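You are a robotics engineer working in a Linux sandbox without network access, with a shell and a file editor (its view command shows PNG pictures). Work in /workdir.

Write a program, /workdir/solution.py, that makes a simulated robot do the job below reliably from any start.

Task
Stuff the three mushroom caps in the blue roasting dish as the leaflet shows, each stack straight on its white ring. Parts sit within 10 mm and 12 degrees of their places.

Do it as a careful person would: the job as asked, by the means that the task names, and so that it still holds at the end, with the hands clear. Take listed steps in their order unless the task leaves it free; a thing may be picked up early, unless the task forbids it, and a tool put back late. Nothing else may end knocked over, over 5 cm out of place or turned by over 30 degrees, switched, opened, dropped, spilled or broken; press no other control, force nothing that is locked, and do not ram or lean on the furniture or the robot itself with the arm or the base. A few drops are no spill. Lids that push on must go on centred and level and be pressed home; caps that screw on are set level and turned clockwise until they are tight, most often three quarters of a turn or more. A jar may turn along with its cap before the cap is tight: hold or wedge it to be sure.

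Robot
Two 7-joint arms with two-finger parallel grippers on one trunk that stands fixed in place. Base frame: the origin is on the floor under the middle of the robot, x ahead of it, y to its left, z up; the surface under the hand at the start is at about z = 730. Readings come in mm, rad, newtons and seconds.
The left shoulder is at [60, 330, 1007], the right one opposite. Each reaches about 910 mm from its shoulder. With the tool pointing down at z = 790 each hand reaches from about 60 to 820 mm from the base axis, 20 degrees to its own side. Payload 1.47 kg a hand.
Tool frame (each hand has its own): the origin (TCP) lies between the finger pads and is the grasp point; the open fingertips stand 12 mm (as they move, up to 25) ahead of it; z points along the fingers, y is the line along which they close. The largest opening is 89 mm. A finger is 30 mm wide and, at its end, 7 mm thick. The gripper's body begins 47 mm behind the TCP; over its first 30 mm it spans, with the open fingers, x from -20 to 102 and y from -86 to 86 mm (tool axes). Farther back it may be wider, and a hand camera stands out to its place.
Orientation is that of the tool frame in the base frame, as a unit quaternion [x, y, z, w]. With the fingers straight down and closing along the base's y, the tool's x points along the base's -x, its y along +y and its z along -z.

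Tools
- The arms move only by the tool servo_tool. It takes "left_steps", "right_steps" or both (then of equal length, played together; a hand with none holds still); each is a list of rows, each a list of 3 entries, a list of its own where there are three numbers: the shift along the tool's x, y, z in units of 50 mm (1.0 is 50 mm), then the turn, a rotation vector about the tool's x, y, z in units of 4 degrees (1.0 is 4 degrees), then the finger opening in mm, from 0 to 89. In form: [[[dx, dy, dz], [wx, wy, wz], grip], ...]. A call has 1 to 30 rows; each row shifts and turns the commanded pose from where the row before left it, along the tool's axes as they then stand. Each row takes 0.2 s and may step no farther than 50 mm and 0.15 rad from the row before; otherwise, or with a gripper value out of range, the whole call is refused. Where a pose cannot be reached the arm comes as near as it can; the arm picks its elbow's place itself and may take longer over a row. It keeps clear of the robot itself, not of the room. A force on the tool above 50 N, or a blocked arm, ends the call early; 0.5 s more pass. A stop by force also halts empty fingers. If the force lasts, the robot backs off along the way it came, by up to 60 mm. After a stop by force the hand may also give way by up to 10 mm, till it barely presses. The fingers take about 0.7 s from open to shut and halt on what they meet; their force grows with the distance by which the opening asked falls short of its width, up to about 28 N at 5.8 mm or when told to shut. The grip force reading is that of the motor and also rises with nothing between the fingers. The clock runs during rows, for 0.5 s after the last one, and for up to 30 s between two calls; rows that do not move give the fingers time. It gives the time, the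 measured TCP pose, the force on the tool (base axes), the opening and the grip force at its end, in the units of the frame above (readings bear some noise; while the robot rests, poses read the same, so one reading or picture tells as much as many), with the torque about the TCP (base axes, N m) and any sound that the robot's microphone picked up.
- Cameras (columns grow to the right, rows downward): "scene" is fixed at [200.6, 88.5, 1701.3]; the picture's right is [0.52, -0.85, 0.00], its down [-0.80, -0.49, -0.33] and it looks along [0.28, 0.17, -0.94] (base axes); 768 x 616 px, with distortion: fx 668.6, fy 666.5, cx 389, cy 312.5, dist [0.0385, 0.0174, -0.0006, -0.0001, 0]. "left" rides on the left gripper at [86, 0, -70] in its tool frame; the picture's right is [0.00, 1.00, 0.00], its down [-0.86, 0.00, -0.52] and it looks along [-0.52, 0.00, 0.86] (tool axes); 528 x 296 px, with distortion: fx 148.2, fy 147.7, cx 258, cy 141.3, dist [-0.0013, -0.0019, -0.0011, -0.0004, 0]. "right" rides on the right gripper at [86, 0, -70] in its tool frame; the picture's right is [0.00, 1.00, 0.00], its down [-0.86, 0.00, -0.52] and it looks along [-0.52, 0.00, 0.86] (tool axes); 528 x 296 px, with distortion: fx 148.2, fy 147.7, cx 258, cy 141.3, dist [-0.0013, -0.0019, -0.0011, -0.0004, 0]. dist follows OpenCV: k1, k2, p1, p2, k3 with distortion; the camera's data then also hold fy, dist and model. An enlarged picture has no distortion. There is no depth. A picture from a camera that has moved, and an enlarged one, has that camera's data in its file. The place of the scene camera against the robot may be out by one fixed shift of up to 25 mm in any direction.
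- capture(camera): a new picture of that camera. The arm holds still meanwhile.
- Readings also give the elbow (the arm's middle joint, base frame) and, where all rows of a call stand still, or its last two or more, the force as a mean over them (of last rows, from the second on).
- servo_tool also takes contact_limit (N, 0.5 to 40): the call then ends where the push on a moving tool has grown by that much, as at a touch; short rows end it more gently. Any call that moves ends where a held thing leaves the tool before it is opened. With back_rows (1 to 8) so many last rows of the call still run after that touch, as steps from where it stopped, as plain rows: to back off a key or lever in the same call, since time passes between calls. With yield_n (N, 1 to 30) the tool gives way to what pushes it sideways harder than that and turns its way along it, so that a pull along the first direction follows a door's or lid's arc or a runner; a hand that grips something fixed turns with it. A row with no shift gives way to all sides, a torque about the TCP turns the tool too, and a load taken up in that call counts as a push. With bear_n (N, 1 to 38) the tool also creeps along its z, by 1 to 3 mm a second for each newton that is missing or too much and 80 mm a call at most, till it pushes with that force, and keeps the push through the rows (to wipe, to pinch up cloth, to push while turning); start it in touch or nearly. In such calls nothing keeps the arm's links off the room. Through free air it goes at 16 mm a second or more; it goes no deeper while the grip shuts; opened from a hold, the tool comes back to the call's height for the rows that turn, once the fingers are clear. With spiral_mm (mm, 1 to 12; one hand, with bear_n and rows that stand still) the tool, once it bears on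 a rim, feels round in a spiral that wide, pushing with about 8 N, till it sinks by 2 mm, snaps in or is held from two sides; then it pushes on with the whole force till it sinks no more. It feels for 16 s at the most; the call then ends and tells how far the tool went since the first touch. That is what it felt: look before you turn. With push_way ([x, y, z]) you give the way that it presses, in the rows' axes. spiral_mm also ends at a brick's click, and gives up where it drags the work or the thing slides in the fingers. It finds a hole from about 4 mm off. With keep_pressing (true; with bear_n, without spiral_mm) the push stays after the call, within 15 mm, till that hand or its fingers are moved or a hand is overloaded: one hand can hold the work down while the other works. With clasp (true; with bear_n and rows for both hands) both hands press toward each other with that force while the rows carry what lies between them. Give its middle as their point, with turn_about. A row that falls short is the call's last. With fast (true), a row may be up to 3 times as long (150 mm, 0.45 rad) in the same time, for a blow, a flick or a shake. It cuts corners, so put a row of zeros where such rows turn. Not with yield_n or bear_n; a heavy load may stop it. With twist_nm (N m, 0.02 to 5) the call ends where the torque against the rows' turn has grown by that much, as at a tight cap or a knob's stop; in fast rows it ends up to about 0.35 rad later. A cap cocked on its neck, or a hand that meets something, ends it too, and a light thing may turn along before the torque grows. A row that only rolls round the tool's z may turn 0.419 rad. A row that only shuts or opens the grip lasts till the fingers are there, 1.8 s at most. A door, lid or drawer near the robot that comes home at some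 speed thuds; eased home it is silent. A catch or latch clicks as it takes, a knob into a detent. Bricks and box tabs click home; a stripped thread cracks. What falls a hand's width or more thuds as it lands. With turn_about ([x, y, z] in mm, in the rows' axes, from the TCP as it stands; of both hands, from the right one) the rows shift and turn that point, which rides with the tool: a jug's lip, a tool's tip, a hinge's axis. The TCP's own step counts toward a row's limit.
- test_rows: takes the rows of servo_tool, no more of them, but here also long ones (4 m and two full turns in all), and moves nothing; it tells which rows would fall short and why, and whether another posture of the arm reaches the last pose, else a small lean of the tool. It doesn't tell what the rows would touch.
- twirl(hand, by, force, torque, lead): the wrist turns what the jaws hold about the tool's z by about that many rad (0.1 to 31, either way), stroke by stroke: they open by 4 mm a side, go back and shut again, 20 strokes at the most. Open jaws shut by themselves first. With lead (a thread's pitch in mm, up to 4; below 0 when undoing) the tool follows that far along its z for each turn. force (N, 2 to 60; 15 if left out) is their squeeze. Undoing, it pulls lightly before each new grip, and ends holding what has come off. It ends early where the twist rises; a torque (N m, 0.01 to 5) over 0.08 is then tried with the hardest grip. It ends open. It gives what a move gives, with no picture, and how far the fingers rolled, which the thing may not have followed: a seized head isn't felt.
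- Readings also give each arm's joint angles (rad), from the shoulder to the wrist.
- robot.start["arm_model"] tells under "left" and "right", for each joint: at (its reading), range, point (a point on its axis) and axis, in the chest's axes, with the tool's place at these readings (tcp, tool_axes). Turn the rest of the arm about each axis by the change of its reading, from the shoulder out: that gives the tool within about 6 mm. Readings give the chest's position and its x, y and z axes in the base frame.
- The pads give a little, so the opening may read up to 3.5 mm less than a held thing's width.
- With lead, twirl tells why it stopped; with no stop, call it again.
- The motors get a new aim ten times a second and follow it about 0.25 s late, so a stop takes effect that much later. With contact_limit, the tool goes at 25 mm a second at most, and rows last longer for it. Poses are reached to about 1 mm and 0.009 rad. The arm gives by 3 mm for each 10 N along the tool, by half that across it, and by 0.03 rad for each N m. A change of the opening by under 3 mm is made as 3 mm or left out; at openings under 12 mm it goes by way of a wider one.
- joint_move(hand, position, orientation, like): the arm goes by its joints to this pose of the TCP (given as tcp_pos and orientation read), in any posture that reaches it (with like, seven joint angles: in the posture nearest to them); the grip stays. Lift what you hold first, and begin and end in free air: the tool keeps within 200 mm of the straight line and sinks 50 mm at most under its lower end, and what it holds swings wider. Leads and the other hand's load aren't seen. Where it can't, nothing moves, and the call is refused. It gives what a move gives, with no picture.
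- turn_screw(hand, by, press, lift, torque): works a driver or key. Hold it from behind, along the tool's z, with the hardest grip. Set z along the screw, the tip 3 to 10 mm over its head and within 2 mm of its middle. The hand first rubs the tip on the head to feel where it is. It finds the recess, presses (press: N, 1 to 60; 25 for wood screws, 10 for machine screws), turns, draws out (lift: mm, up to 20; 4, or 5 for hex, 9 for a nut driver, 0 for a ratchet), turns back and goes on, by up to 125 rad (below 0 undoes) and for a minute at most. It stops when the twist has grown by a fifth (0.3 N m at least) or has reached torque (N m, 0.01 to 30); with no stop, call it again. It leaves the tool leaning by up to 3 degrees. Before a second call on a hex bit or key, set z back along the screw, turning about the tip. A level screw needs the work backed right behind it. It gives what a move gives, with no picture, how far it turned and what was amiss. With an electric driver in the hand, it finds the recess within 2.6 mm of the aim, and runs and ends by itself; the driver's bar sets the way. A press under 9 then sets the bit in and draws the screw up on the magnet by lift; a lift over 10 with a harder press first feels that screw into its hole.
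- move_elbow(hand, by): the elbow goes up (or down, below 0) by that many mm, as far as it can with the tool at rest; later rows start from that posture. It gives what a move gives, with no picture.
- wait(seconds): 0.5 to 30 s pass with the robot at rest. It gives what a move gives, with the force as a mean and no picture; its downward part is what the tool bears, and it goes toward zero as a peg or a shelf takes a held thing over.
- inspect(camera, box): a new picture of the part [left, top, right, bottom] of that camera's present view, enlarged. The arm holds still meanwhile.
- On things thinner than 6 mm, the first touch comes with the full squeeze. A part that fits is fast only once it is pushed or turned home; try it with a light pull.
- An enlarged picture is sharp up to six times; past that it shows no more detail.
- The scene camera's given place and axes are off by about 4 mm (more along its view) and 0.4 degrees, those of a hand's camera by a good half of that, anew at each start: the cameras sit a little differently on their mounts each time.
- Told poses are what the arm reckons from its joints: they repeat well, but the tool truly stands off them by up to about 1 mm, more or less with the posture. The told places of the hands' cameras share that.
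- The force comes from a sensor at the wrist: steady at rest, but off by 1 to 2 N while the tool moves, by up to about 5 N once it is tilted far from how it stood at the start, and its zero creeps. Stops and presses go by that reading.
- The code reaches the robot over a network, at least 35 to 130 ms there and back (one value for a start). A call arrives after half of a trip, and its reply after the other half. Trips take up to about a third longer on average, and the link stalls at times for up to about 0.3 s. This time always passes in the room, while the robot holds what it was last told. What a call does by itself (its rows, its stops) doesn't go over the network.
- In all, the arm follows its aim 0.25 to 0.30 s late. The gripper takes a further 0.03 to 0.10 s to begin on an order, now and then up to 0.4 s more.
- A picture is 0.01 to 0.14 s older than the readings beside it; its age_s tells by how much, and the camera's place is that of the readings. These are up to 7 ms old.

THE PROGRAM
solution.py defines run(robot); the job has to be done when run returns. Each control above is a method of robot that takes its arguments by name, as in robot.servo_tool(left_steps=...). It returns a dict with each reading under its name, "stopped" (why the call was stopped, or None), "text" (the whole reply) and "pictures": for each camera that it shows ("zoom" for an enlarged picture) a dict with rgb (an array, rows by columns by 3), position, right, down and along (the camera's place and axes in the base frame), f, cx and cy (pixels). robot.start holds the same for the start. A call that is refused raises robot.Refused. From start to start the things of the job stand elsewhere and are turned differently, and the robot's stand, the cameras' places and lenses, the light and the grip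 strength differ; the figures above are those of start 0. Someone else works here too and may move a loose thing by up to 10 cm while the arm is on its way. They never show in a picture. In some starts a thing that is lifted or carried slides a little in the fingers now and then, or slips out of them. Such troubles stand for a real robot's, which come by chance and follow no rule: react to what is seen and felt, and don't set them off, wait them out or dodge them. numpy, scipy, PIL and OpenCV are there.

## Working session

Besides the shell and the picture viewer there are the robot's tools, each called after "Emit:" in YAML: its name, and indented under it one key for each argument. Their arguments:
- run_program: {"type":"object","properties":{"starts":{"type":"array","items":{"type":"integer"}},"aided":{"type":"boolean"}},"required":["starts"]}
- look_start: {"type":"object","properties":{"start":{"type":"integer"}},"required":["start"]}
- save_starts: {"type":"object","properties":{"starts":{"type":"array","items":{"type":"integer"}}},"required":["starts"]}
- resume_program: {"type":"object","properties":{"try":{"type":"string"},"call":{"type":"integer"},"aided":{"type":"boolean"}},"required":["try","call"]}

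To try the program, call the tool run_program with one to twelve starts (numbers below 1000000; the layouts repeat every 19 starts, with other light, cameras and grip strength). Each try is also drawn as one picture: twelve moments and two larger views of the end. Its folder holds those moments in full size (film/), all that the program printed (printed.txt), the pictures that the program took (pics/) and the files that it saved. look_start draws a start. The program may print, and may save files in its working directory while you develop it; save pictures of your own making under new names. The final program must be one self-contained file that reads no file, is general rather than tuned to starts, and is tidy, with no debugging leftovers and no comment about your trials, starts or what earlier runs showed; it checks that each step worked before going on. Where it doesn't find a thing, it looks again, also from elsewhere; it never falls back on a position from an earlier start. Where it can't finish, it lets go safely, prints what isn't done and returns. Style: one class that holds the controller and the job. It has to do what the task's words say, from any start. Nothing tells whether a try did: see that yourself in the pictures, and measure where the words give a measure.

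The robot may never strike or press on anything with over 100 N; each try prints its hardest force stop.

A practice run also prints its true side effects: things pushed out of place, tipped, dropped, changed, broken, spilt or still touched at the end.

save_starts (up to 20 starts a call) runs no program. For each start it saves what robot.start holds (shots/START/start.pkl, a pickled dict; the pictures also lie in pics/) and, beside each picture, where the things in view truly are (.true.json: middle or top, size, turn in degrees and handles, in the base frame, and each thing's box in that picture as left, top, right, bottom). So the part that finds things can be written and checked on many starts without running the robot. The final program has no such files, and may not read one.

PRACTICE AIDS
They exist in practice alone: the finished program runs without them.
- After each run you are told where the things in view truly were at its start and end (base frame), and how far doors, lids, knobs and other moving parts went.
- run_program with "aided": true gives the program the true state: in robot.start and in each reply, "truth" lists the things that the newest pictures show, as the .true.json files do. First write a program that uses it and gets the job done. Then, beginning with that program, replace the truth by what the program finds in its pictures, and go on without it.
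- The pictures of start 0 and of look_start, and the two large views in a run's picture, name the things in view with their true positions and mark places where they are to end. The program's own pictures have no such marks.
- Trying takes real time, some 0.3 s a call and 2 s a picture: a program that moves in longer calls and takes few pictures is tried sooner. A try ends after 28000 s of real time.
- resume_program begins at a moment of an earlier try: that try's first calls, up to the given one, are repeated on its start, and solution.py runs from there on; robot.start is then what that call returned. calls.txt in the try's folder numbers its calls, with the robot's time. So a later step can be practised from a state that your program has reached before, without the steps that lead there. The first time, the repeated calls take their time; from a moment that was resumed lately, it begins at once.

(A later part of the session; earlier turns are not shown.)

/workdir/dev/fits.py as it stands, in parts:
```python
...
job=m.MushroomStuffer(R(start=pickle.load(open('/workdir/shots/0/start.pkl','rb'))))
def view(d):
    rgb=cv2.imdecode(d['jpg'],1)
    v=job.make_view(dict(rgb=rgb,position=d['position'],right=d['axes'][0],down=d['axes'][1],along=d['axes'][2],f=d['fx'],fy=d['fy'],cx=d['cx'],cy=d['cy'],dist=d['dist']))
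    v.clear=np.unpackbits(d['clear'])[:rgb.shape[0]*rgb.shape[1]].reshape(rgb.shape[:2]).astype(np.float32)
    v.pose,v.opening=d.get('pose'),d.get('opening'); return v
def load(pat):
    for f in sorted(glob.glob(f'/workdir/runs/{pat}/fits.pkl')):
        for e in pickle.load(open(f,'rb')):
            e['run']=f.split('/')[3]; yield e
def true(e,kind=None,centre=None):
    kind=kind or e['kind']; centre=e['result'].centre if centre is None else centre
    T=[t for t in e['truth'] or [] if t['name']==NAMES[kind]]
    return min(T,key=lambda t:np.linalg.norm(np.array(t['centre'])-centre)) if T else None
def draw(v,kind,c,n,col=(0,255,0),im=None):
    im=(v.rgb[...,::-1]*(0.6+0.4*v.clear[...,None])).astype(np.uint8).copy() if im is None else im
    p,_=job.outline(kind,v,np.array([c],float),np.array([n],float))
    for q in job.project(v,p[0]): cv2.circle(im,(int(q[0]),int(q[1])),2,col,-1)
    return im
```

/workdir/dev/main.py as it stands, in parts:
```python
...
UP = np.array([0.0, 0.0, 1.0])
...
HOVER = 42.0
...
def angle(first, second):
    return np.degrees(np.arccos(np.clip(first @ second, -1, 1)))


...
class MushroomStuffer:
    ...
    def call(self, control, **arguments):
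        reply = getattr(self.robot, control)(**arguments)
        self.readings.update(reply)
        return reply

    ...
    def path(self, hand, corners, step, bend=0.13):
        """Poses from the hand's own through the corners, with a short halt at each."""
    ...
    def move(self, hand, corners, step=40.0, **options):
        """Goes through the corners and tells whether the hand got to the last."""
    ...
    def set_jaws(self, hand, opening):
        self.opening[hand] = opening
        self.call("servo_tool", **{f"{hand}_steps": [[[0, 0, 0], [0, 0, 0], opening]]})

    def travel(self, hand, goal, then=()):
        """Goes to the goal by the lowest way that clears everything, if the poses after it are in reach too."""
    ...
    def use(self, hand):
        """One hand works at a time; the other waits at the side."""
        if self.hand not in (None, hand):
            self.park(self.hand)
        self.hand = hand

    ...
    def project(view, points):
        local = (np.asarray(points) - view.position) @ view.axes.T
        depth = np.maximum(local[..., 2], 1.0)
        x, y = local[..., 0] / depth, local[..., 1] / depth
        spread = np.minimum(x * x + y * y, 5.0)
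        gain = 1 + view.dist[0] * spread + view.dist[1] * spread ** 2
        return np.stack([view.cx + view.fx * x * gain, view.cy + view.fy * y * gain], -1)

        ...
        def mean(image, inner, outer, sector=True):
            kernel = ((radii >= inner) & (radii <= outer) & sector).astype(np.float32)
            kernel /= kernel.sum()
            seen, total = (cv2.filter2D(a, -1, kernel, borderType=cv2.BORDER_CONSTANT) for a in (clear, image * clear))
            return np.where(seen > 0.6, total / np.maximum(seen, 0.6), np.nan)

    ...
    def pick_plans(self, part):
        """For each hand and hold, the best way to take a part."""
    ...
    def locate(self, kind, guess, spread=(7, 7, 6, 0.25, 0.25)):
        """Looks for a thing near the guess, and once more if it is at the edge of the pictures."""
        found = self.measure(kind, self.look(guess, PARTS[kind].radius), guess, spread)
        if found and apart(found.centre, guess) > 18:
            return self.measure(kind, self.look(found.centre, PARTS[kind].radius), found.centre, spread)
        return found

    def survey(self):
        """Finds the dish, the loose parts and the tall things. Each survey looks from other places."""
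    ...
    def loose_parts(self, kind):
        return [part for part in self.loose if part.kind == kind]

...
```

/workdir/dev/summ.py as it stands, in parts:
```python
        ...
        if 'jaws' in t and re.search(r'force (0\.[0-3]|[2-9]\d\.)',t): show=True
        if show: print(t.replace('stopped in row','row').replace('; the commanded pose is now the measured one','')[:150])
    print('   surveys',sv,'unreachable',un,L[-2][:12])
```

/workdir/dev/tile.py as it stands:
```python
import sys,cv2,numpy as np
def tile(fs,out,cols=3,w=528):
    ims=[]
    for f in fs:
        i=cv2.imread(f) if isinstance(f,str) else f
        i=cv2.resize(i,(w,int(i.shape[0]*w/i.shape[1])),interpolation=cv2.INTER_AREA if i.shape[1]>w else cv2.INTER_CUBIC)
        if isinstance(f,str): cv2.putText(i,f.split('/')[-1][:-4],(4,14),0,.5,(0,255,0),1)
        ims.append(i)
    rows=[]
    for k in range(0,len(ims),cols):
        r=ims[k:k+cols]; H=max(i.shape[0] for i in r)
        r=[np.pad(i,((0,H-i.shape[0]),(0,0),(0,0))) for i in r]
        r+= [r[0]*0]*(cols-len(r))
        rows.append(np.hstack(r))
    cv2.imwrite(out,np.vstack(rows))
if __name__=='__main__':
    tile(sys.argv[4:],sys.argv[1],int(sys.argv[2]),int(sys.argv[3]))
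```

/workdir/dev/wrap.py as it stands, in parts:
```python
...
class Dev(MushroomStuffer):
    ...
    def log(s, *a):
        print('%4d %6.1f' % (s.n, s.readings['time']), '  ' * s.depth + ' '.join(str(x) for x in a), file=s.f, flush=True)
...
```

View /workdir/runs/018_start10/film.png

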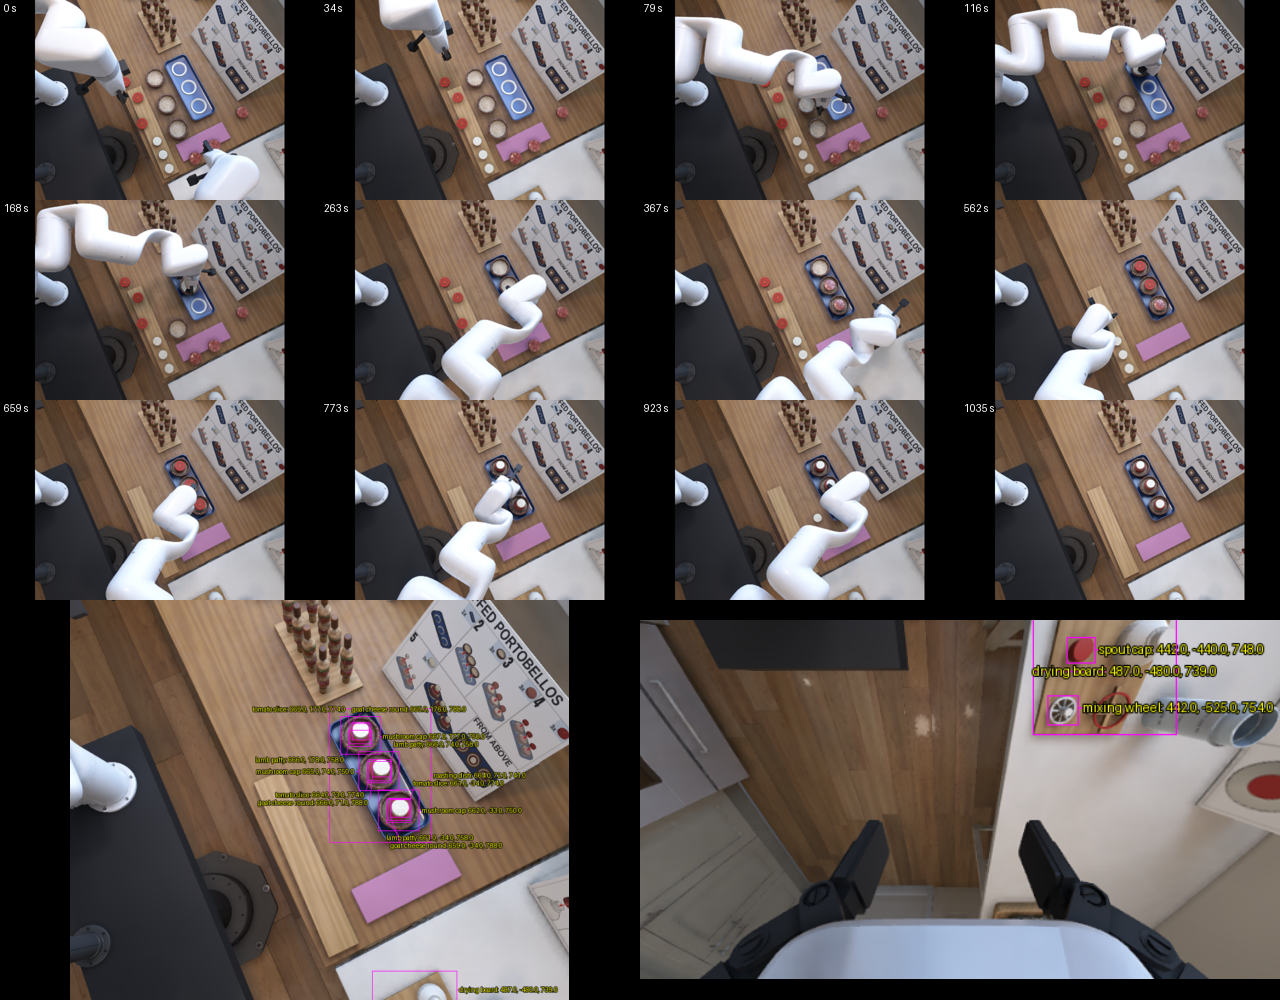

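```bash
cd /workdir; c(){ sed 's/  */ /g; s/stopped in row/row/' | cut -c1-175; }; awk '$1>=590 && $1<=660' runs/018_start0/log.txt | c; echo; awk '$1>=575 && $1<=655' runs/018_start1/log.txt | c;  echo; grep -B16 -m1 "read_seat patty.*\[62" runs/018_start0/log.txt | c
```

```text
 590 642.6 < deliver True cpu 0.3 
 590 642.6 > read_seat (array([632.1, 106.7, 737.2]), ['cap', 'patty'], True)
 600 648.9 fit read_seat tomato 3 q 0.89 [628.6 106. 776. ] tilt 1 from guess [1. 0.2 2. ] err [-0.4 0. 2. ] tt 0 
 600 648.9 < read_seat True cpu 0.4 
 600 648.9 < stack_one True cpu 1.4 
 600 648.9 > stack_one cheese [324. 52. 746.7] -> [637.2 213.3 737.4]
 609 655.9 fit locate cheese 3 q 0.54 [323.9 51.4 743.5] tilt 2 from guess [-0.1 -0.6 -3.2] err [-0.1 -0.6 -2.5] tt 30 
 609 655.9 > pick 
 613 659.1 fit pick cheese 1 q 0.50 [324.5 51.4 743.5] tilt 2 from guess [0.6 0. 0. ] err [ 0.5 -0.6 -2.5] tt 30 
 615 663.4 STOP left row 11 (left hand): the force on the tool changed by as much as was asked; the commanded pose now l [325.8 51.5 763.8]
 621 669.7 jaws 37 39.2 force 7.57
 623 671.7 fit check_hold cheese 1 q 0.42 [322.4 51.5 776. ] tilt 1 from guess [ -3.2 1.4 -10. ] err [-2.6 1.5 -9. ] tt 29 
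 627 676.5 jaws 37 39.2 force 7.78
 627 676.5 < pick ('left', 'cost 0.0', array([-0. , 0. , 19.5]), array([ 0., 0., -1.]), 'yaw 170') cpu 0.5 
 627 676.5 > deliver 
 630 679.6 fit seat_shift tomato 1 q 0.90 [636.7 212.6 774. ] tilt 0 from guess [-1.4 -0.5 0. ] err [-1.3 -0.4 0. ] tt 0 
 631 679.6 fit check_hold cheese 1 q 0.48 [533.7 216.3 812.1] tilt 9 from guess [ 5. -0.3 -1.1] err [ 5.7 0.3 -0.9] tt 31 
 635 684.7 jaws 37 39.2 force 7.45
 638 689.1 STOP left row 3 (left hand): the force on the tool changed by as much as was asked; the commanded pose now li [636.3 213.2 815.9]
 642 693.8 < deliver True cpu 0.3 
 642 693.8 > read_seat (array([637.2, 213.3, 737.4]), ['cap', 'patty', 'tomato'], True)
 652 700.0 fit read_seat cheese 3 q 0.78 [639.3 213.1 788.1] tilt 21 from guess [ 1.6 -0.1 0.1] err [-0.7 0.1 0.1] tt 0 
 652 700.0 < read_seat True cpu 0.7 
 652 700.0 < stack_one True cpu 1.9 
 652 700.0 > stack_one cheese [639.3 213.1 788.1] -> [637.2 213.3 737.4]

 575 598.9 fit read_seat cheese 3 q 0.79 [697.6 109.7 788.4] tilt 14 from guess [1.2 0.3 0.4] err [ 1.6 -1.3 0.4] tt 0 
 575 598.9 < read_seat True cpu 0.7 
 575 598.9 < stack_one True cpu 2.4 
 575 598.9 > stack_one cheese [ 374. -103. 746.7] -> [702.4 217.9 737.2]
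 588 612.9 fit locate cheese 3 q 0.65 [ 373.8 -105.1 743.6] tilt 22 from guess [-0.2 -2.1 -3.1] err [ 0.8 0.9 -2.4] tt 28 
 588 612.9 > pick 
 596 624.6 fit pick cheese 1 q 0.57 [ 373.2 -106.8 743.6] tilt 22 from guess [-0.6 -1.8 0. ] err [ 0.2 -0.8 -2.4] tt 28 
 598 628.6 STOP left row 11 (left hand): the force on the tool changed by as much as was asked; the commanded pose now l [372.1 -97.2 766.5]
 600 631.0 < pick None cpu 0.4 
 600 631.0 < stack_one True cpu 1.1 
 600 631.0 > stack_one cheese [ 364. -173. 746.7] -> [690. 4.4 736.9]
 613 646.0 fit locate cheese 3 q 0.69 [ 364.1 -175.9 742.2] tilt 21 from guess [ 0.1 -2.9 -4.5] err [ 0.1 1.1 -0.8] tt 18 
 613 646.0 > pick 
 617 650.9 fit pick cheese 1 q 0.50 [ 366.3 -173.7 742.2] tilt 21 from guess [ 2.2 2.2 -0. ] err [ 2.3 3.3 -0.8] tt 18 
 619 655.0 STOP right row 11 (right hand): the force on the tool changed by as much as was asked; the commanded pose now [ 372.4 -169.1 764.3]
 625 661.1 jaws 37 39.0 force 7.55
 627 663.2 fit check_hold cheese 1 q 0.47 [ 374. -166.1 781.4] tilt 34 from guess [-2.7 -1.4 -0.4] err [1. 1.9 2.4] tt 18 
 631 667.7 jaws 37 39.0 force 7.58
 631 667.7 < pick ('right', 'cost 3.1', array([-4.4, 0. , 21.3]), array([ 0.2, 0. , -1. ]), 'yaw -140') cpu 0.5 
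 631 667.7 > deliver 
 634 670.8 fit seat_shift tomato 1 q 0.76 [690.3 5.1 774. ] tilt 0 from guess [-0.5 2. 0. ] err [0.3 0.1 0. ] tt 0 
 635 670.8 fit check_hold cheese 1 q 0.49 [584. 7.7 808.3] tilt 13 from guess [ 3.5 0.3 -5.3] err [6. 1.7 0.3] tt 36 
 639 675.8 jaws 37 39.0 force 7.45
 641 679.5 STOP right row 4 (right hand): the force on the tool changed by as much as was asked; the commanded pose now l [690.1 4.9 821.9]
 642 680.9 STOP right row 4 (right hand): the force on the tool changed by as much as was asked; the commanded pose now l [690.5 5. 821.2]
 646 685.4 < deliver True cpu 0.4 
 646 685.4 > read_seat (array([690. , 4.4, 736.9]), ['cap', 'patty', 'tomato'], True)

 410 451.3 > read_seat (array([642.3, 318.2, 737.5]), ['cap'], True)
 420 458.9 fit read_seat patty 3 q 0.61 [640.6 321.8 759.1] tilt 5 from guess [0.3 1. 0.6] err [-0.4 -0.2 0.1] tt 0 
 420 458.9 < read_seat True cpu 0.5 
 420 458.9 < stack_one True cpu 2.0 
 420 458.9 > stack_one patty [544. -84. 745.7] -> [632.1 106.7 737.2]
 433 474.6 fit locate patty 3 q 0.59 [547.1 -80. 748.7] tilt 1 from guess [3.1 4. 3. ] err [0.1 1. 1.7] tt 0 
 433 474.6 > pick 
 441 487.4 fit pick patty 1 q 0.57 [546.4 -81.1 748.7] tilt 1 from guess [-0.7 -1. -0. ] err [-0.6 -0.1 1.7] tt 0 
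 448 496.9 jaws 56 55.9 force 0.68
 450 499.0 fit check_hold patty 1 q 0.72 [545.4 -79.1 786.2] tilt 5 from guess [-0.9 2.2 -4.1] err [-0.6 1.9 -1.8] tt 1 
 450 499.0 < pick ('left', 'cost 1.7', array([-0. , 0. , 17.8]), array([ 0., 0., -1.]), 'yaw 90') cpu 0.6 
 450 499.0 > deliver 
 453 502.6 fit seat_shift cap 1 q 0.86 [633.4 105. 750.5] tilt 0 from guess [0.2 1. 0. ] err [-0.6 -0. -0.5] tt 0 
 454 502.6 fit check_hold patty 1 q 0.71 [520.2 108.2 789.7] tilt 2 from guess [-3. 0.3 -2.4] err [-1.8 -0.8 -1.3] tt 1 
 461 512.8 < deliver True cpu 0.3 
 461 512.8 > read_seat (array([632.1, 106.7, 737.2]), ['cap'], True)
 471 518.7 fit read_seat patty 3 q 0.61 [623.1 105.1 760.4] tilt 11 from guess [-10. 1.1 1.9] err [-2.9 -0.9 2.4] tt 0 
```

```bash
cd /workdir; awk '$1>=452 && $1<=463' runs/018_start0/moves.txt | sed 's/  */ /g' | cut -c1-190; python3 - <<'E'
import sys;sys.path.insert(0,'dev')
from fits import *
ims=[]
for e in load('018_*'):
    if e['kind']=='cheese' and len(e['views'])==3:
        r=e['result']; t=true(e); tt=min(t['tilt'],180-t['tilt']); d=m.angle(r.normal,m.UP)
        if np.linalg.norm(r.centre-t['centre'])<10: print(e['run'],e['n'],e['who'],'%.2f'%r.quality,round(d),tt,r.centre-t['centre'])
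        if (e['run'][4:],e['n']) in [('start0',609),('start0',652),('start1',588),('start1',613)]:
            for v in e['views']:
                v=view(v); im=draw(v,'cheese',r.centre,r.normal); c=job.project(v,r.centre).astype(int); 
                im=np.pad(im,((150,150),(150,150),(0,0)))[c[1]:c[1]+300,c[0]:c[0]+300][50:250,50:250]; ims.append(im.copy())
tile(ims,'/tmp/a.png',6,260)
E
```

```text
452 502.6 servo_tool left 13 [522.3 108.8 810.8] yaw 180 lean 0 F [0.3, -0.2, -0.5] w 56 55.9 0.5 elb [188.0, 244.7, 1261.8] J [ 0.7 0.4 -0.2 2.1 0.1 0.7 0.4] []
453 502.6 capture left 0 [522.3 108.8 810.8] yaw 180 lean 0 F [0.3, -0.2, -0.5] w 56 55.9 0.5 elb [188.0, 244.7, 1261.8] J [ 0.7 0.4 -0.2 2.1 0.1 0.7 0.4] []
454 502.6 inspect left 0 [522.3 108.8 810.8] yaw 180 lean 0 F [0.3, -0.2, -0.5] w 56 55.9 0.5 elb [188.0, 244.7, 1261.8] J [ 0.7 0.4 -0.2 2.1 0.1 0.7 0.4] []
455 505.1 servo_tool left 7 [632.2 104.8 809.6] yaw 180 lean 0 F [0.4, -0.4, -0.3] w 56 55.5 0.2 elb [257.1, 225.0, 1204.0] J [ 0.5 0.7 -0.2 1.6 0.2 0.9 0.3] []
456 506.4 servo_tool left 3 [633.7 105.2 792.3] yaw 180 lean 0 F [0.3, 0.2, 0.1] w 56 55.5 0.1 elb [263.1, 222.9, 1197.0] J [ 0.5 0.7 -0.2 1.6 0.2 0.9 0.3] []
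457 508.2 servo_tool left 6 [632.6 105.3 784.9] yaw 180 lean 0 F [0.1, -0.4, -0.1] w 56 55.5 0.1 elb [263.0, 221.0, 1195.9] J [ 0.5 0.7 -0.2 1.6 0.2 0.9 0.3] []
458 509.2 servo_tool left 1 [632.7 105.3 785.1] yaw 180 lean 1 F [0.8, -0.1, 0.3] w 61 60.7 0.0 elb [263.0, 221.0, 1195.9] J [ 0.5 0.7 -0.2 1.6 0.2 0.9 0.3] []
459 510.4 wait left 0 [632.7 105.3 785.1] yaw 180 lean 0 F [0.7, -0.1, 0.3] w 61 60.7 0.1 elb [263.0, 221.0, 1195.9] J [ 0.5 0.7 -0.2 1.6 0.2 0.9 0.3] []
460 511.8 servo_tool left 4 [632.2 105.3 799.6] yaw 180 lean 0 F [0.5, -0.4, -0.4] w 61 60.7 0.1 elb [258.0, 223.8, 1202.0] J [ 0.5 0.7 -0.2 1.6 0.2 0.9 0.3] []
461 512.8 servo_tool left 2 [633.4 105.5 826.6] yaw 180 lean 0 F [0.7, -0.2, -0.3] w 61 60.7 0.1 elb [251.9, 227.9, 1210.2] J [ 0.5 0.6 -0.2 1.6 0.1 0.9 0.3] []
462 514.1 servo_tool left 1 [633.5 105.5 826.7] yaw 180 lean 0 F [0.2, -0.4, -0.3] w 89 88.8 0.1 elb [251.9, 227.9, 1210.2] J [ 0.5 0.6 -0.2 1.6 0.1 0.9 0.3] []
018_start0 609 locate 0.54 2 30 [-0.1 -0.6 -2.5]
018_start0 652 read_seat 0.78 21 0 [-0.7  0.1  0.1]
018_start0 661 locate 0.85 2 0 [-0.7 -0.1  0.6]
018_start0 697 read_seat 0.81 5 0 [-1.  -0.5  0.3]
018_start0 706 locate 0.71 0 0 [-0.6 -0.5  0.7]
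018_start0 740 read_seat 0.87 2 0 [-0.2 -0.9  0.4]
018_start0 753 locate 0.82 0 0 [0.3 0.5 0.8]
018_start0 795 read_seat 0.82 2 0 [-0.7 -0.6  0.7]
018_start0 804 read_seat 0.85 3 0 [-0.4 -0.9  0.5]
018_start0 813 read_seat 0.87 1 0 [-0.5 -0.1  0.9]
018_start0 822 read_seat 0.84 2 0 [-0.8 -0.1  0.3]
018_start1 541 locate 0.76 3 0 [ 0.2 -1.5 -0.4]
018_start1 575 read_seat 0.79 14 0 [ 1.6 -1.3  0.4]
018_start1 588 locate 0.65 22 28 [ 0.8  0.9 -2.4]
018_start1 613 locate 0.69 21 18 [ 0.1  1.1 -0.8]
018_start1 656 read_seat 0.94 1 0 [ 0.1  1.1 -0.8]
018_start1 665 locate 0.59 17 28 [ 0.4  1.5 -2.7]
018_start1 704 read_seat 0.83 3 0 [ 0.8 -2.2  0.6]
018_start1 713 read_seat 0.83 7 0 [-0.3 -2.  -0.3]
018_start1 722 read_seat 0.83 6 0 [ 0.9 -1.8 -0.2]
018_start1 731 read_seat 0.79 8 0 [ 0.9 -2.   0.5]
018_start10 556 locate 0.79 3 0 [-0.   0.7 -0.7]
018_start10 590 read_seat 0.80 17 0 [0.8 0.9 0.4]
018_start10 599 locate 0.81 18 0 [ 0.4  1.1 -0.4]
018_start10 635 read_seat 0.83 4 0 [ 0.   0.4 -0.7]
018_start10 644 locate 0.79 1 0 [1.  1.3 0.4]
018_start10 682 read_seat 0.90 1 0 [ 0.5  0.1 -0.5]
018_start10 695 locate 0.76 3 0 [ 0.8  1.1 -0.3]
018_start10 732 read_seat 0.89 1 0 [ 0.3  0.1 -0.4]
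018_start10 745 read_seat 0.80 18 0 [-0.1  1.1 -0.5]
018_start10 758 read_seat 0.89 1 0 [ 0.8  0.  -1.7]
018_start10 767 read_seat 0.89 1 0 [ 1.2 -0.2 -1. ]
018_start10 780 locate 0.85 2 0 [0.2 1.1 0.4]
018_start10 855 read_seat 0.89 2 0 [ 0.8  0.  -0.1]
018_start10 864 read_seat 0.86 1 0 [ 1.2 -0.2  0.6]
018_start10 873 locate 0.71 2 0 [-0.5 -1.7  1.4]
018_start10 911 read_seat 0.82 7 0 [ 0.8  1.1 -0.9]
018_start10 920 read_seat 0.82 15 0 [1.1 1.8 0.2]
018_start10 933 read_seat 0.88 3 0 [-0.2 -0.6 -2. ]
018_start10 942 read_seat 0.89 2 0 [ 0.7 -0.4 -0.5]
018_start5 533 locate 0.81 1 0 [-0.8  0.8  0.7]
018_start5 567 read_seat 0.87 2 0 [-0.3  0.9  0.1]
018_start5 576 locate 0.82 2 0 [-1.1  1.1  0.1]
018_start5 618 read_seat 0.83 3 0 [-0.   0.2  0.3]
018_start5 631 locate 0.80 1 0 [-0.6  1.3  0.4]
018_start5 672 read_seat 0.86 1 0 [ 0.4 -0.2  0.1]
018_start5 685 read_seat 0.89 2 0 [-0.8  0.3  0.2]
018_start5 698 read_seat 0.86 2 0 [ 0.5  0.1 -0. ]
018_start5 707 read_seat 0.88 1 0 [-0.2  0.5  0.4]
```

View /tmp/a.png

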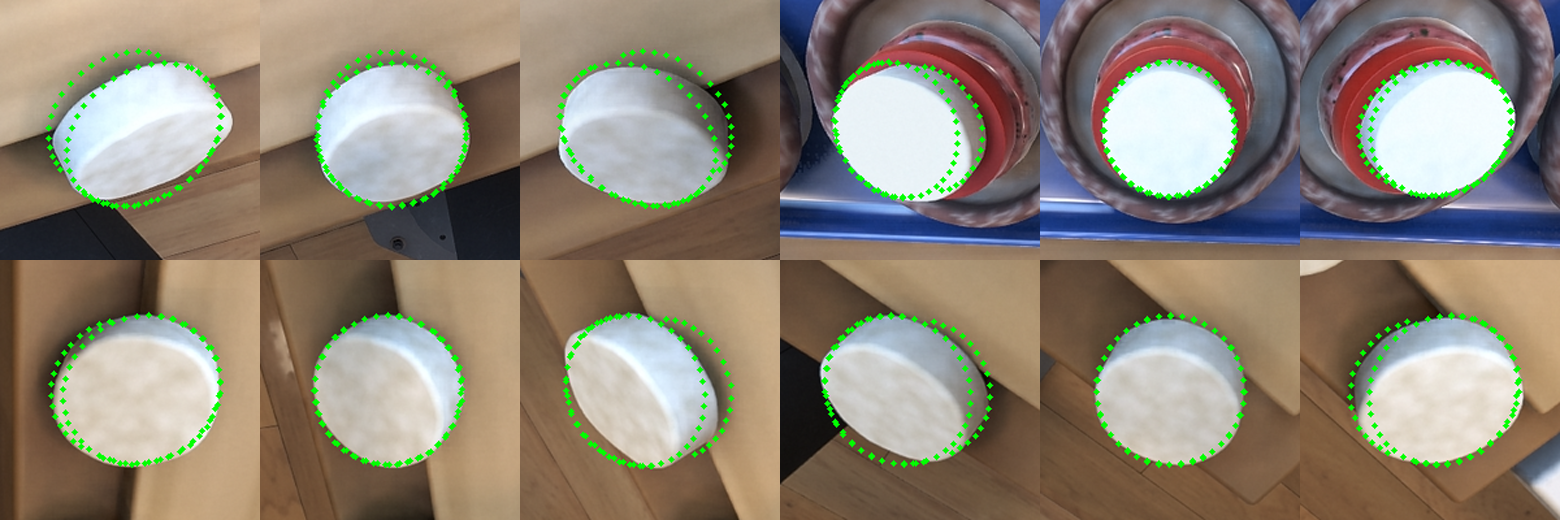

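```bash
cd /workdir; cat > dev/grips.py <<'E'
import sys,glob,re
for f in sorted(glob.glob(f'/workdir/runs/{sys.argv[1]}/log.txt')):
    L=open(f).read().split('\n'); M={int(l.split()[0]):l for l in open(f.replace('log.txt','moves.txt')) if l[0].isdigit()}
    kind=None; start=None
    for l in L:
        if '> stack_one' in l: kind=l.split()[4]
        if '> pick' in l: start=int(l.split()[0]); hold=''
        if '< pick' in l: hold=re.sub(r'\s+|array','',l.split('< pick')[1].split('cpu')[0])[-32:]
        if kind==sys.argv[2] and ('< pick None' in l or '< deliver' in l):
            n=int(l.split()[0]); s=''; last=None
            for k in range(start,n+1):
                if k in M and ('servo' in M[k] or 'wait' in M[k]):
                    a,w,g=re.search(r' w (\S+) (\S+) (\S+)',M[k]).groups()
                    if int(a)>=int(sys.argv[3]): continue
                    if a!=last: s+=f' |{a}:'; last=a
                    s+=' '+('' if 'wait' in M[k] else 'm')+g+('' if abs(float(w)-int(a))<.7 else f'({w})')
            print(f.split('/')[3][2:],n,'OK ' if 'True' in l else 'BAD',s[:170])
E
python3 dev/grips.py '01[78]_*' patty 58; python3 dev/grips.py '018_*' tomato 55
```

```text
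7_start0 315 OK   |56: m0.8 0.8 0.7 0.8 0.5 m0.5 m0.4 m0.6 m0.7 m1.0
7_start0 367 OK   |56: m0.7 0.4 0.7 0.3 0.7 m0.3 m0.1 m0.5 m0.3 m0.2
7_start0 412 BAD  |56: m0.1 0.1 0.5 0.6 0.5 m0.1 m0.1 m0.0
7_start0 453 OK   |55: m0.9 0.8 1.4 1.1 0.9 m0.7 m1.5 m0.6 m0.5 m0.6 m0.7
7_start0 500 BAD 
7_start0 509 BAD 
7_start0 518 BAD 
7_start0 527 BAD 
7_start0 636 BAD 
7_start0 645 BAD 
7_start0 654 BAD 
7_start0 662 BAD 
7_start1 219 OK   |56: m0.9 1.3 1.0 1.2 1.2 m0.7 m1.4 m0.6 m0.6 m1.0
7_start1 264 BAD  |56: m0.4 0.5 0.7 0.7 1.3 m0.0 m0.1 m0.0
7_start1 302 BAD  |56: m1.2 0.5 0.9 1.0 1.0 m0.5 m0.7 m0.7 m0.6 m0.8
7_start1 367 BAD  |56: m1.3 0.6 0.7 0.5 1.1 m0.8 m0.7 m0.9 m1.2 m1.1
7_start1 444 OK   |56: m0.1 0.3 0.4 0.2 0.2 |55: m0.1(56.3) 0.0(56.3) 0.0(56.3) 0.0(56.3) 0.1(56.3) |54: m2.9 2.2 2.6 2.7 2.6 m1.9 m2.1 m2.0 m1.9 m2.6 m2.2
7_start1 522 BAD  |56: m0.7 0.4 0.7 0.2 0.6 m0.1 m0.1 m0.1
7_start1 552 BAD  |55: m0.7 1.0 0.4 0.9 0.6 m0.0 m0.0 m0.0
7_start1 586 OK   |54: m2.6(54.7) 2.1(54.7) 2.0(54.7) 1.9(54.7) 2.3(54.7) m1.8(54.7) m1.5(54.7) m1.8(54.7) m2.8(54.7) m2.4(54.7)
8_start0 351 OK   |56: m0.7 0.1 0.1 0.6 0.4 |55: m2.7 2.8 2.7 3.3 2.8 m2.6 m2.0 m2.6 m2.7 m1.9
8_start0 410 OK   |56: m0.9 0.5 0.2 0.2 0.4 |55: m0.3 0.7 0.3 0.9 0.9 m0.3 m0.8 m0.8 m0.6 m0.8 m1.1
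8_start0 461 OK   |56: m0.3 0.7 0.1 0.8 1.1 m0.6 m0.5 m0.2 m0.1 m0.1
8_start1 260 OK   |56: m0.7 0.4 0.7 0.9 1.2 m1.0 m0.9 m0.2 m0.8 m1.2 m0.9
8_start1 307 OK   |56: m0.7 0.9 0.6 0.4 0.8 m0.3 m0.4 m0.6 m0.5 m0.5
8_start1 351 BAD  |56: m1.0 0.4 0.5 0.3 0.9 m0.0 0.1 0.2 0.0 0.1
8_start1 392 OK   |55: m0.5 0.9 0.9 0.9 0.9 m0.8 m1.3 m0.5(55.7) m1.2 m1.0
8_start10 238 OK   |56: m0.7 0.0 0.5 1.0 0.3 m0.5 m0.4 m0.1 m0.5 m0.3
8_start10 289 OK   |56: m0.6 0.1 0.4 0.4 0.3 |55: m1.1 1.2 1.1 0.7 1.2 m1.1 m1.1 m0.6 m0.4 m0.7 m1.0
8_start10 338 BAD  |56: m0.2 0.0 0.2 0.7 0.1 |55: m0.4 0.5 0.8 0.7 0.5 m0.1 0.1 0.0 0.0 0.1
8_start10 365 BAD  |55: m1.2 0.0 1.0 0.5 0.3 m0.0 0.0 0.1 0.0 0.0
8_start10 401 OK   |54: m2.2(54.9) 1.8(54.9) 1.8(54.9) 2.2(54.9) 1.7(54.9) m2.1(54.9) m1.8(54.9) m1.7(54.9) m2.8(54.9) m2.3(54.9) m1.9(54.9)
8_start5 242 BAD  |56: m0.4 1.0 0.5 0.2 1.0 m0.1 0.1 0.0 0.1 0.0
8_start5 284 OK   |56: m0.1 0.2 0.6 0.1 0.3 |55: m0.8(55.8) 1.6(55.8) 1.1(55.8) 1.0(55.8) 1.2(55.8) m1.4(55.8) m0.8(55.8) m0.6(55.8) m1.0(55.8) m1.5(55.8) m0.9(55.8)
8_start5 327 OK   |56: m0.8 0.8 0.5 1.0 0.8 m1.6 m1.0 m1.0 m0.7 m0.5
8_start5 379 OK   |55: m1.5(55.8) 2.2(55.8) 1.9(55.8) 1.8(55.8) 1.8(55.8) m1.4(55.8) m1.7(55.8) m1.5(55.8) m1.4(55.8) m1.3(55.8) m1.4(55.8)
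8_start0 504 OK   |48: m1.6 1.0 1.0 1.4 1.4 m0.9 m0.6 m0.9 m1.1 m1.1
8_start0 547 OK   |48: m2.1 2.0 1.7 2.0 2.2 m1.2 m1.8 m1.3 m1.8 m1.6
8_start0 590 OK   |48: m3.5(46.6) 1.3(46.6) 1.9(46.6) 1.9(46.6) 1.7(46.6) m1.3(46.6) m1.2(46.6) m1.2(46.6) m1.5(46.6) m1.4(46.6)
8_start1 435 OK   |48: m2.3 2.3 1.7 1.6 1.7 m1.6 m1.2 m1.3 m1.8 m1.8
8_start1 479 OK   |48: m19.3(46.4) 12.9(43.5) 1.6 1.0 1.5 1.7 m1.0 m1.1 m1.1 m1.3 m1.4
8_start1 522 OK   |48: m2.7 1.5 1.8 1.6 1.6 m1.2 m1.8 m2.0 m1.8 m1.8
8_start10 447 OK   |48: m1.7 1.9(48.9) 1.7(48.9) 1.6(48.9) 1.4(48.9) m1.4 m1.1 m1.2 m0.9 m0.9
8_start10 490 OK   |48: m1.7 1.3 0.7 1.3 1.5 m0.8 m0.9 m1.2 m1.3 m1.4
8_start10 537 OK   |48: m2.0 2.1(48.9) 2.0(48.9) 2.1(48.9) 1.5(48.9) m1.3 m1.2 m0.8 m1.2 m1.2
8_start5 425 OK   |48: m2.6(48.8) 1.9 0.9 1.5 1.7 m1.4 m1.0 m1.4 m0.7 m1.0
8_start5 468 OK   |48: m1.9 0.7 1.4 1.7 0.7 m1.1 m0.5 m0.8 m1.3 m1.3
8_start5 511 OK   |48: m1.1 1.4 1.6 1.0 0.9 m1.2 m0.6 m1.1 m0.9 m1.8
```

```bash
cd /workdir; cat > dev/closes.py <<'E'
import sys,glob,re
for f in sorted(glob.glob(f'/workdir/runs/{sys.argv[1]}/moves.txt')):
    L=[l for l in open(f) if l[0].isdigit()]; s=''
    P=[(float(l.split()[1]),l.split()[2],l.split()[4])+tuple(map(float,re.search(r' w (\S+) (\S+) (\S+)',l).groups())) for l in L]
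    for a,b,c in zip(P,P[1:],P[2:]):
        if b[1]=='servo_tool' and b[2]=='1' and b[3]<a[3] and 45<b[3]<57.5 and b[3]!=53: s+=' %d>%d:%.1fs,%.1f,%.0fN'%(a[3],b[3],b[0]-a[0],b[4],max(b[5],c[5]))
    print(f.split('/')[3][2:],s)
E
python3 dev/closes.py '01[78]_*'; for r in 013_start0 014_start0 015_start0 016_start0; do echo == $r; head -c 700 runs/$r/log.txt; done
```

```text
7_start0  70>56:1.1s,55.9,1N 70>56:1.1s,56.2,1N 70>56:1.0s,56.2,0N 70>55:1.0s,55.5,1N
7_start1  70>56:1.0s,56.0,1N 70>56:1.0s,56.0,0N 70>56:1.0s,56.3,1N 70>56:1.0s,56.3,1N 70>56:1.0s,56.0,0N 61>55:1.7s,56.3,0N 61>54:1.0s,54.4,3N 70>56:1.0s,56.3,1N 70>55:1.1s,55.0,1N 70>54:1.0s,54.7,3N
8_start0  70>56:1.0s,55.9,1N 61>55:1.3s,54.4,3N 70>56:1.0s,55.9,1N 61>55:1.5s,54.8,1N 70>56:1.0s,55.9,1N 64>48:1.0s,48.5,2N 64>48:1.2s,47.4,2N 64>48:1.2s,46.6,4N
8_start1  70>56:1.1s,56.3,1N 70>56:1.7s,56.3,1N 70>56:1.1s,56.3,1N 70>55:1.0s,55.0,1N 64>48:1.0s,47.7,2N 64>48:1.0s,46.4,19N 64>48:1.1s,47.7,3N
8_start10  70>56:1.0s,56.1,1N 70>56:1.0s,56.1,1N 61>55:1.0s,55.5,1N 70>56:1.1s,56.1,0N 61>55:1.0s,55.2,0N 70>55:1.0s,55.2,1N 70>54:1.0s,54.9,2N 64>48:1.8s,48.3,2N 64>48:1.0s,48.3,2N 64>48:1.0s,48.3,2N
8_start5  70>56:1.0s,56.6,1N 70>56:1.0s,56.2,0N 61>55:1.0s,55.8,2N 70>56:1.0s,56.2,1N 70>55:1.8s,55.8,2N 64>48:1.0s,48.8,3N 64>48:1.0s,48.4,2N 64>48:1.1s,48.4,1N
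== 013_start0
 0.8s 47.4/0 47.4/0 47.4/0 47.4/0 47.4/0 47.4/0 47.4/0 (0.0s)
 1.4s 47.4/0 47.4/0 47.4/0 47.4/0 47.4/0 47.4/0 47.4/0 (0.0s)
 1.4s 46.6/0 46.6/0 46.6/0 46.6/0 46.6/0 (0.0s)
 2.0s 44.0/0 44.0/0 44.0/0 44.0/0 44.0/0 44.0/0 44.0/0 (0.0s)
 2.4s 48.8/0 48.8/0 48.8/0 48.8/0 48.8/0 48.8/0 48.8/0 (0.0s)
 1.9s 48.8/0 48.8/0 48.8/0 48.8/0 48.8/0 48.8/0 48.8/0 (0.0s)
 1.4s 45.9/3 45.9/3 45.9/3 45.9/3 45.9/3 45.9/3 45.9/3 45.9/3 45.9/3 45.9/3 45.9/3 45.9/3 45.9/3 45.9/3 45.9/3 45.9/3 45.9/3 45.9/3 45.9/3 45.9/3 45.9/3 (0.0s)
 1.6s 41.1/9 41.1/9 41.1/9 41.1/9 41.1/9 41.1/9 41.1/9 41.1/9 41.1/9 41.1/9 41.1/9 41.1/9 41.1/9 41.1/9 41.1/9 41.1/9 41.1/9 41.1/9 41.1/9 41.1/9 41.1/9 (0.0s)
 0.8s 48.5/8 48.5/8 48== 014_start0
[51]
    1.0s 51.1/0 51.1/0 51.1/0 |    1.0s 51.1/0 51.1/0 51.1/0 |    1.1s 51.1/1 51.1/0 51.1/1 |    1.0s 51.4/1 51.4/0 51.4/0 |    1.0s 51.4/0 51.4/1 51.4/0 |
[50]
    1.0s 50.0/1 50.0/1 50.0/0 |    1.0s 50.3/1 50.0/1 50.0/0 |    1.1s 45.1/0 50.3/1 50.3/1 |    1.3s 52.5/0 50.0/1 49.6/1 |    1.0s 50.0/0 50.0/1 50.0/0 |
[49]
    1.3s 49.6/1 49.2/1 49.2/1 |    1.2s 48.8/2 48.8/1 48.8/1 |    1.0s 49.2/1 49.2/1 49.2/1 |    1.2s 49.6/1 49.2/1 49.2/1 |    1.2s 48.8/2 48.8/0 48.8/1 |
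[48]
    1.0s 48.5/2 48.5/1 48.5/2 |    1.6s 48.8/0! 48.8/1 48.8/0 |    1.1s 48.5/2 48.5/1 48.5/1 |    1.0s 47.4/13 48.5/1 48.5/1 |    2.0s 48.1/0! 48.5/1 48.5/1 |
[47, 48.4]
    2.0s 49.2/1 49.2/1 49.2/0 |    1.3s 48== 015_start0
only
    1.2s 45.9/3 45.9/2 45.9/3 |    1.8s 47.7/1! 47.7/2 47.7/1 |    1.0s 47.7/2 47.4/2 47.7/2 |    1.8s 47.7/1! 47.7/1 47.7/1 |    1.7s 47.7/1! 47.7/1 47.7/1 |    1.6s 49.6/0! 46.6/0 47.7/1 |    1.8s 49.6/0! 47.4/1 47.7/1 |
turn2
    1.0s 46.6/10 47.7/4 46.2/2 |    1.2s 48.5/0 43.3/14 47.7/1 |    1.1s 45.9/12 44.8/18 47.7/1 |    1.1s 46.2/12 47.7/1 47.4/2 |    1.6s 47.4/1! 47.7/1 47.4/1 |    1.1s 43.7/17 47.4/1 47.4/1 |    1.1s 46.2/3 45.9/2 45.9/2 |
turn8
    2.2s 47.4/1 47.4/2 47.4/1 |    1.8s 47.7/1! 47.7/1 47.7/1 |    1.8s 48.5/4! 47.4/1 47.4/1 |    1.8s 47.7/1! 47.7/1 47.7/0 |    2.2s 47.4/1 47.4/1 47.4/1 |    2.3s 45.5/1 45.5/2 45.5/2 |    1.9s 47.4/0! 47.4/1 47.4/1 |
limit
    1.7== 016_start0
lamb wedge 54
   54.0/0.1(-0.6) 54.0/0.0(-0.6) 54.8/2.6(3.9) 55.1/2.5 55.1/3.0 ^ 54.0/0.0 54.0/0.0 dz0 (27)
   53.6/0.1(0.2) 53.6/0.1(-0.3) 54.8/2.3(4.4) 54.8/2.6 54.8/2.7 ^ 53.6/0.2 53.6/0.1 dz0 (28)
   53.6/0.1(0.0) 53.6/0.2(0.2) 54.8/3.0(5.3) 54.8/2.5 54.8/3.0 ^ 53.6/0.2 53.6/0.1 dz0 (27)
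   54.4/0.0(0.2) 54.4/0.1(0.2) 56.2/0.1(0.3) 54.0/1.6 54.0/1.4 ^ 54.0/1.8 54.0/1.3 dz30 (30)
   54.0/0.1(0.2) 54.0/0.0(-0.1) 54.8/1.7(1.9) 54.4/1.2 54.4/1.3 ^ 54.4/0.7 54.4/1.0 dz28 (29)
   54.4/0.1(0.2) 54.4/0.1(0.2) 52.2/20.8(4.1) 54.4/2.1 54.4/1.6 ^ 54.4/2.1 54.4/1.9 dz30 (30)
   54.4/0.1(-0.1) 54.4/0.0(0.3) 63.3/1.4(-0.3) 54.8/2.3 54.8/2.7 ^ 54.4/0.6 53.6/0.0 dz0 (30)
   54.0/0.0(-0.2) 54.0/0.1(-0.2)
```

```bash
cd /workdir; cat > dev/exp_grip.py <<'E'


class Exp(Dev):
    def stack_all(s):
        s.survey()
        for part, g in zip(sorted(s.loose_parts('patty'), key=lambda p: p.centre[0])[:2], (55, 54)):
            f = s.locate('patty', part.centre); part.centre, part.normal = f.centre, f.normal
            plan = min(s.pick_plans(part), key=lambda p: p.cost); h = plan.hand; p, R = plan.pose
            s.use(h); s.travel(h, (p + HOVER * UP, R)); s.set_jaws(h, 70); s.move(h, [(p, R)], step=5.0, contact_limit=3.0)
            out = []
            for i in range(18):
                t = s.readings['time']; s.set_jaws(h, g); d = s.readings['time'] - t; F = [s.readings[h + '_gripper_force']]
                for k in range(3): s.call('wait', seconds=0.5); F.append(s.readings[h + '_gripper_force'])
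                out.append(('!' if d > 1.25 or max(F) > 5 else '') + '%.1f' % np.mean(F[-2:]))
                s.set_jaws(h, 70)
            print(g, part.centre.round()[:2], ' '.join(out))
            s.move(h, [(p + HOVER * UP, R)], step=8.0)
        s.seats = []
Dev = Exp
E
cat dev/main.py dev/wrap.py dev/exp_grip.py > solution.py
```

```text
(no output)
```

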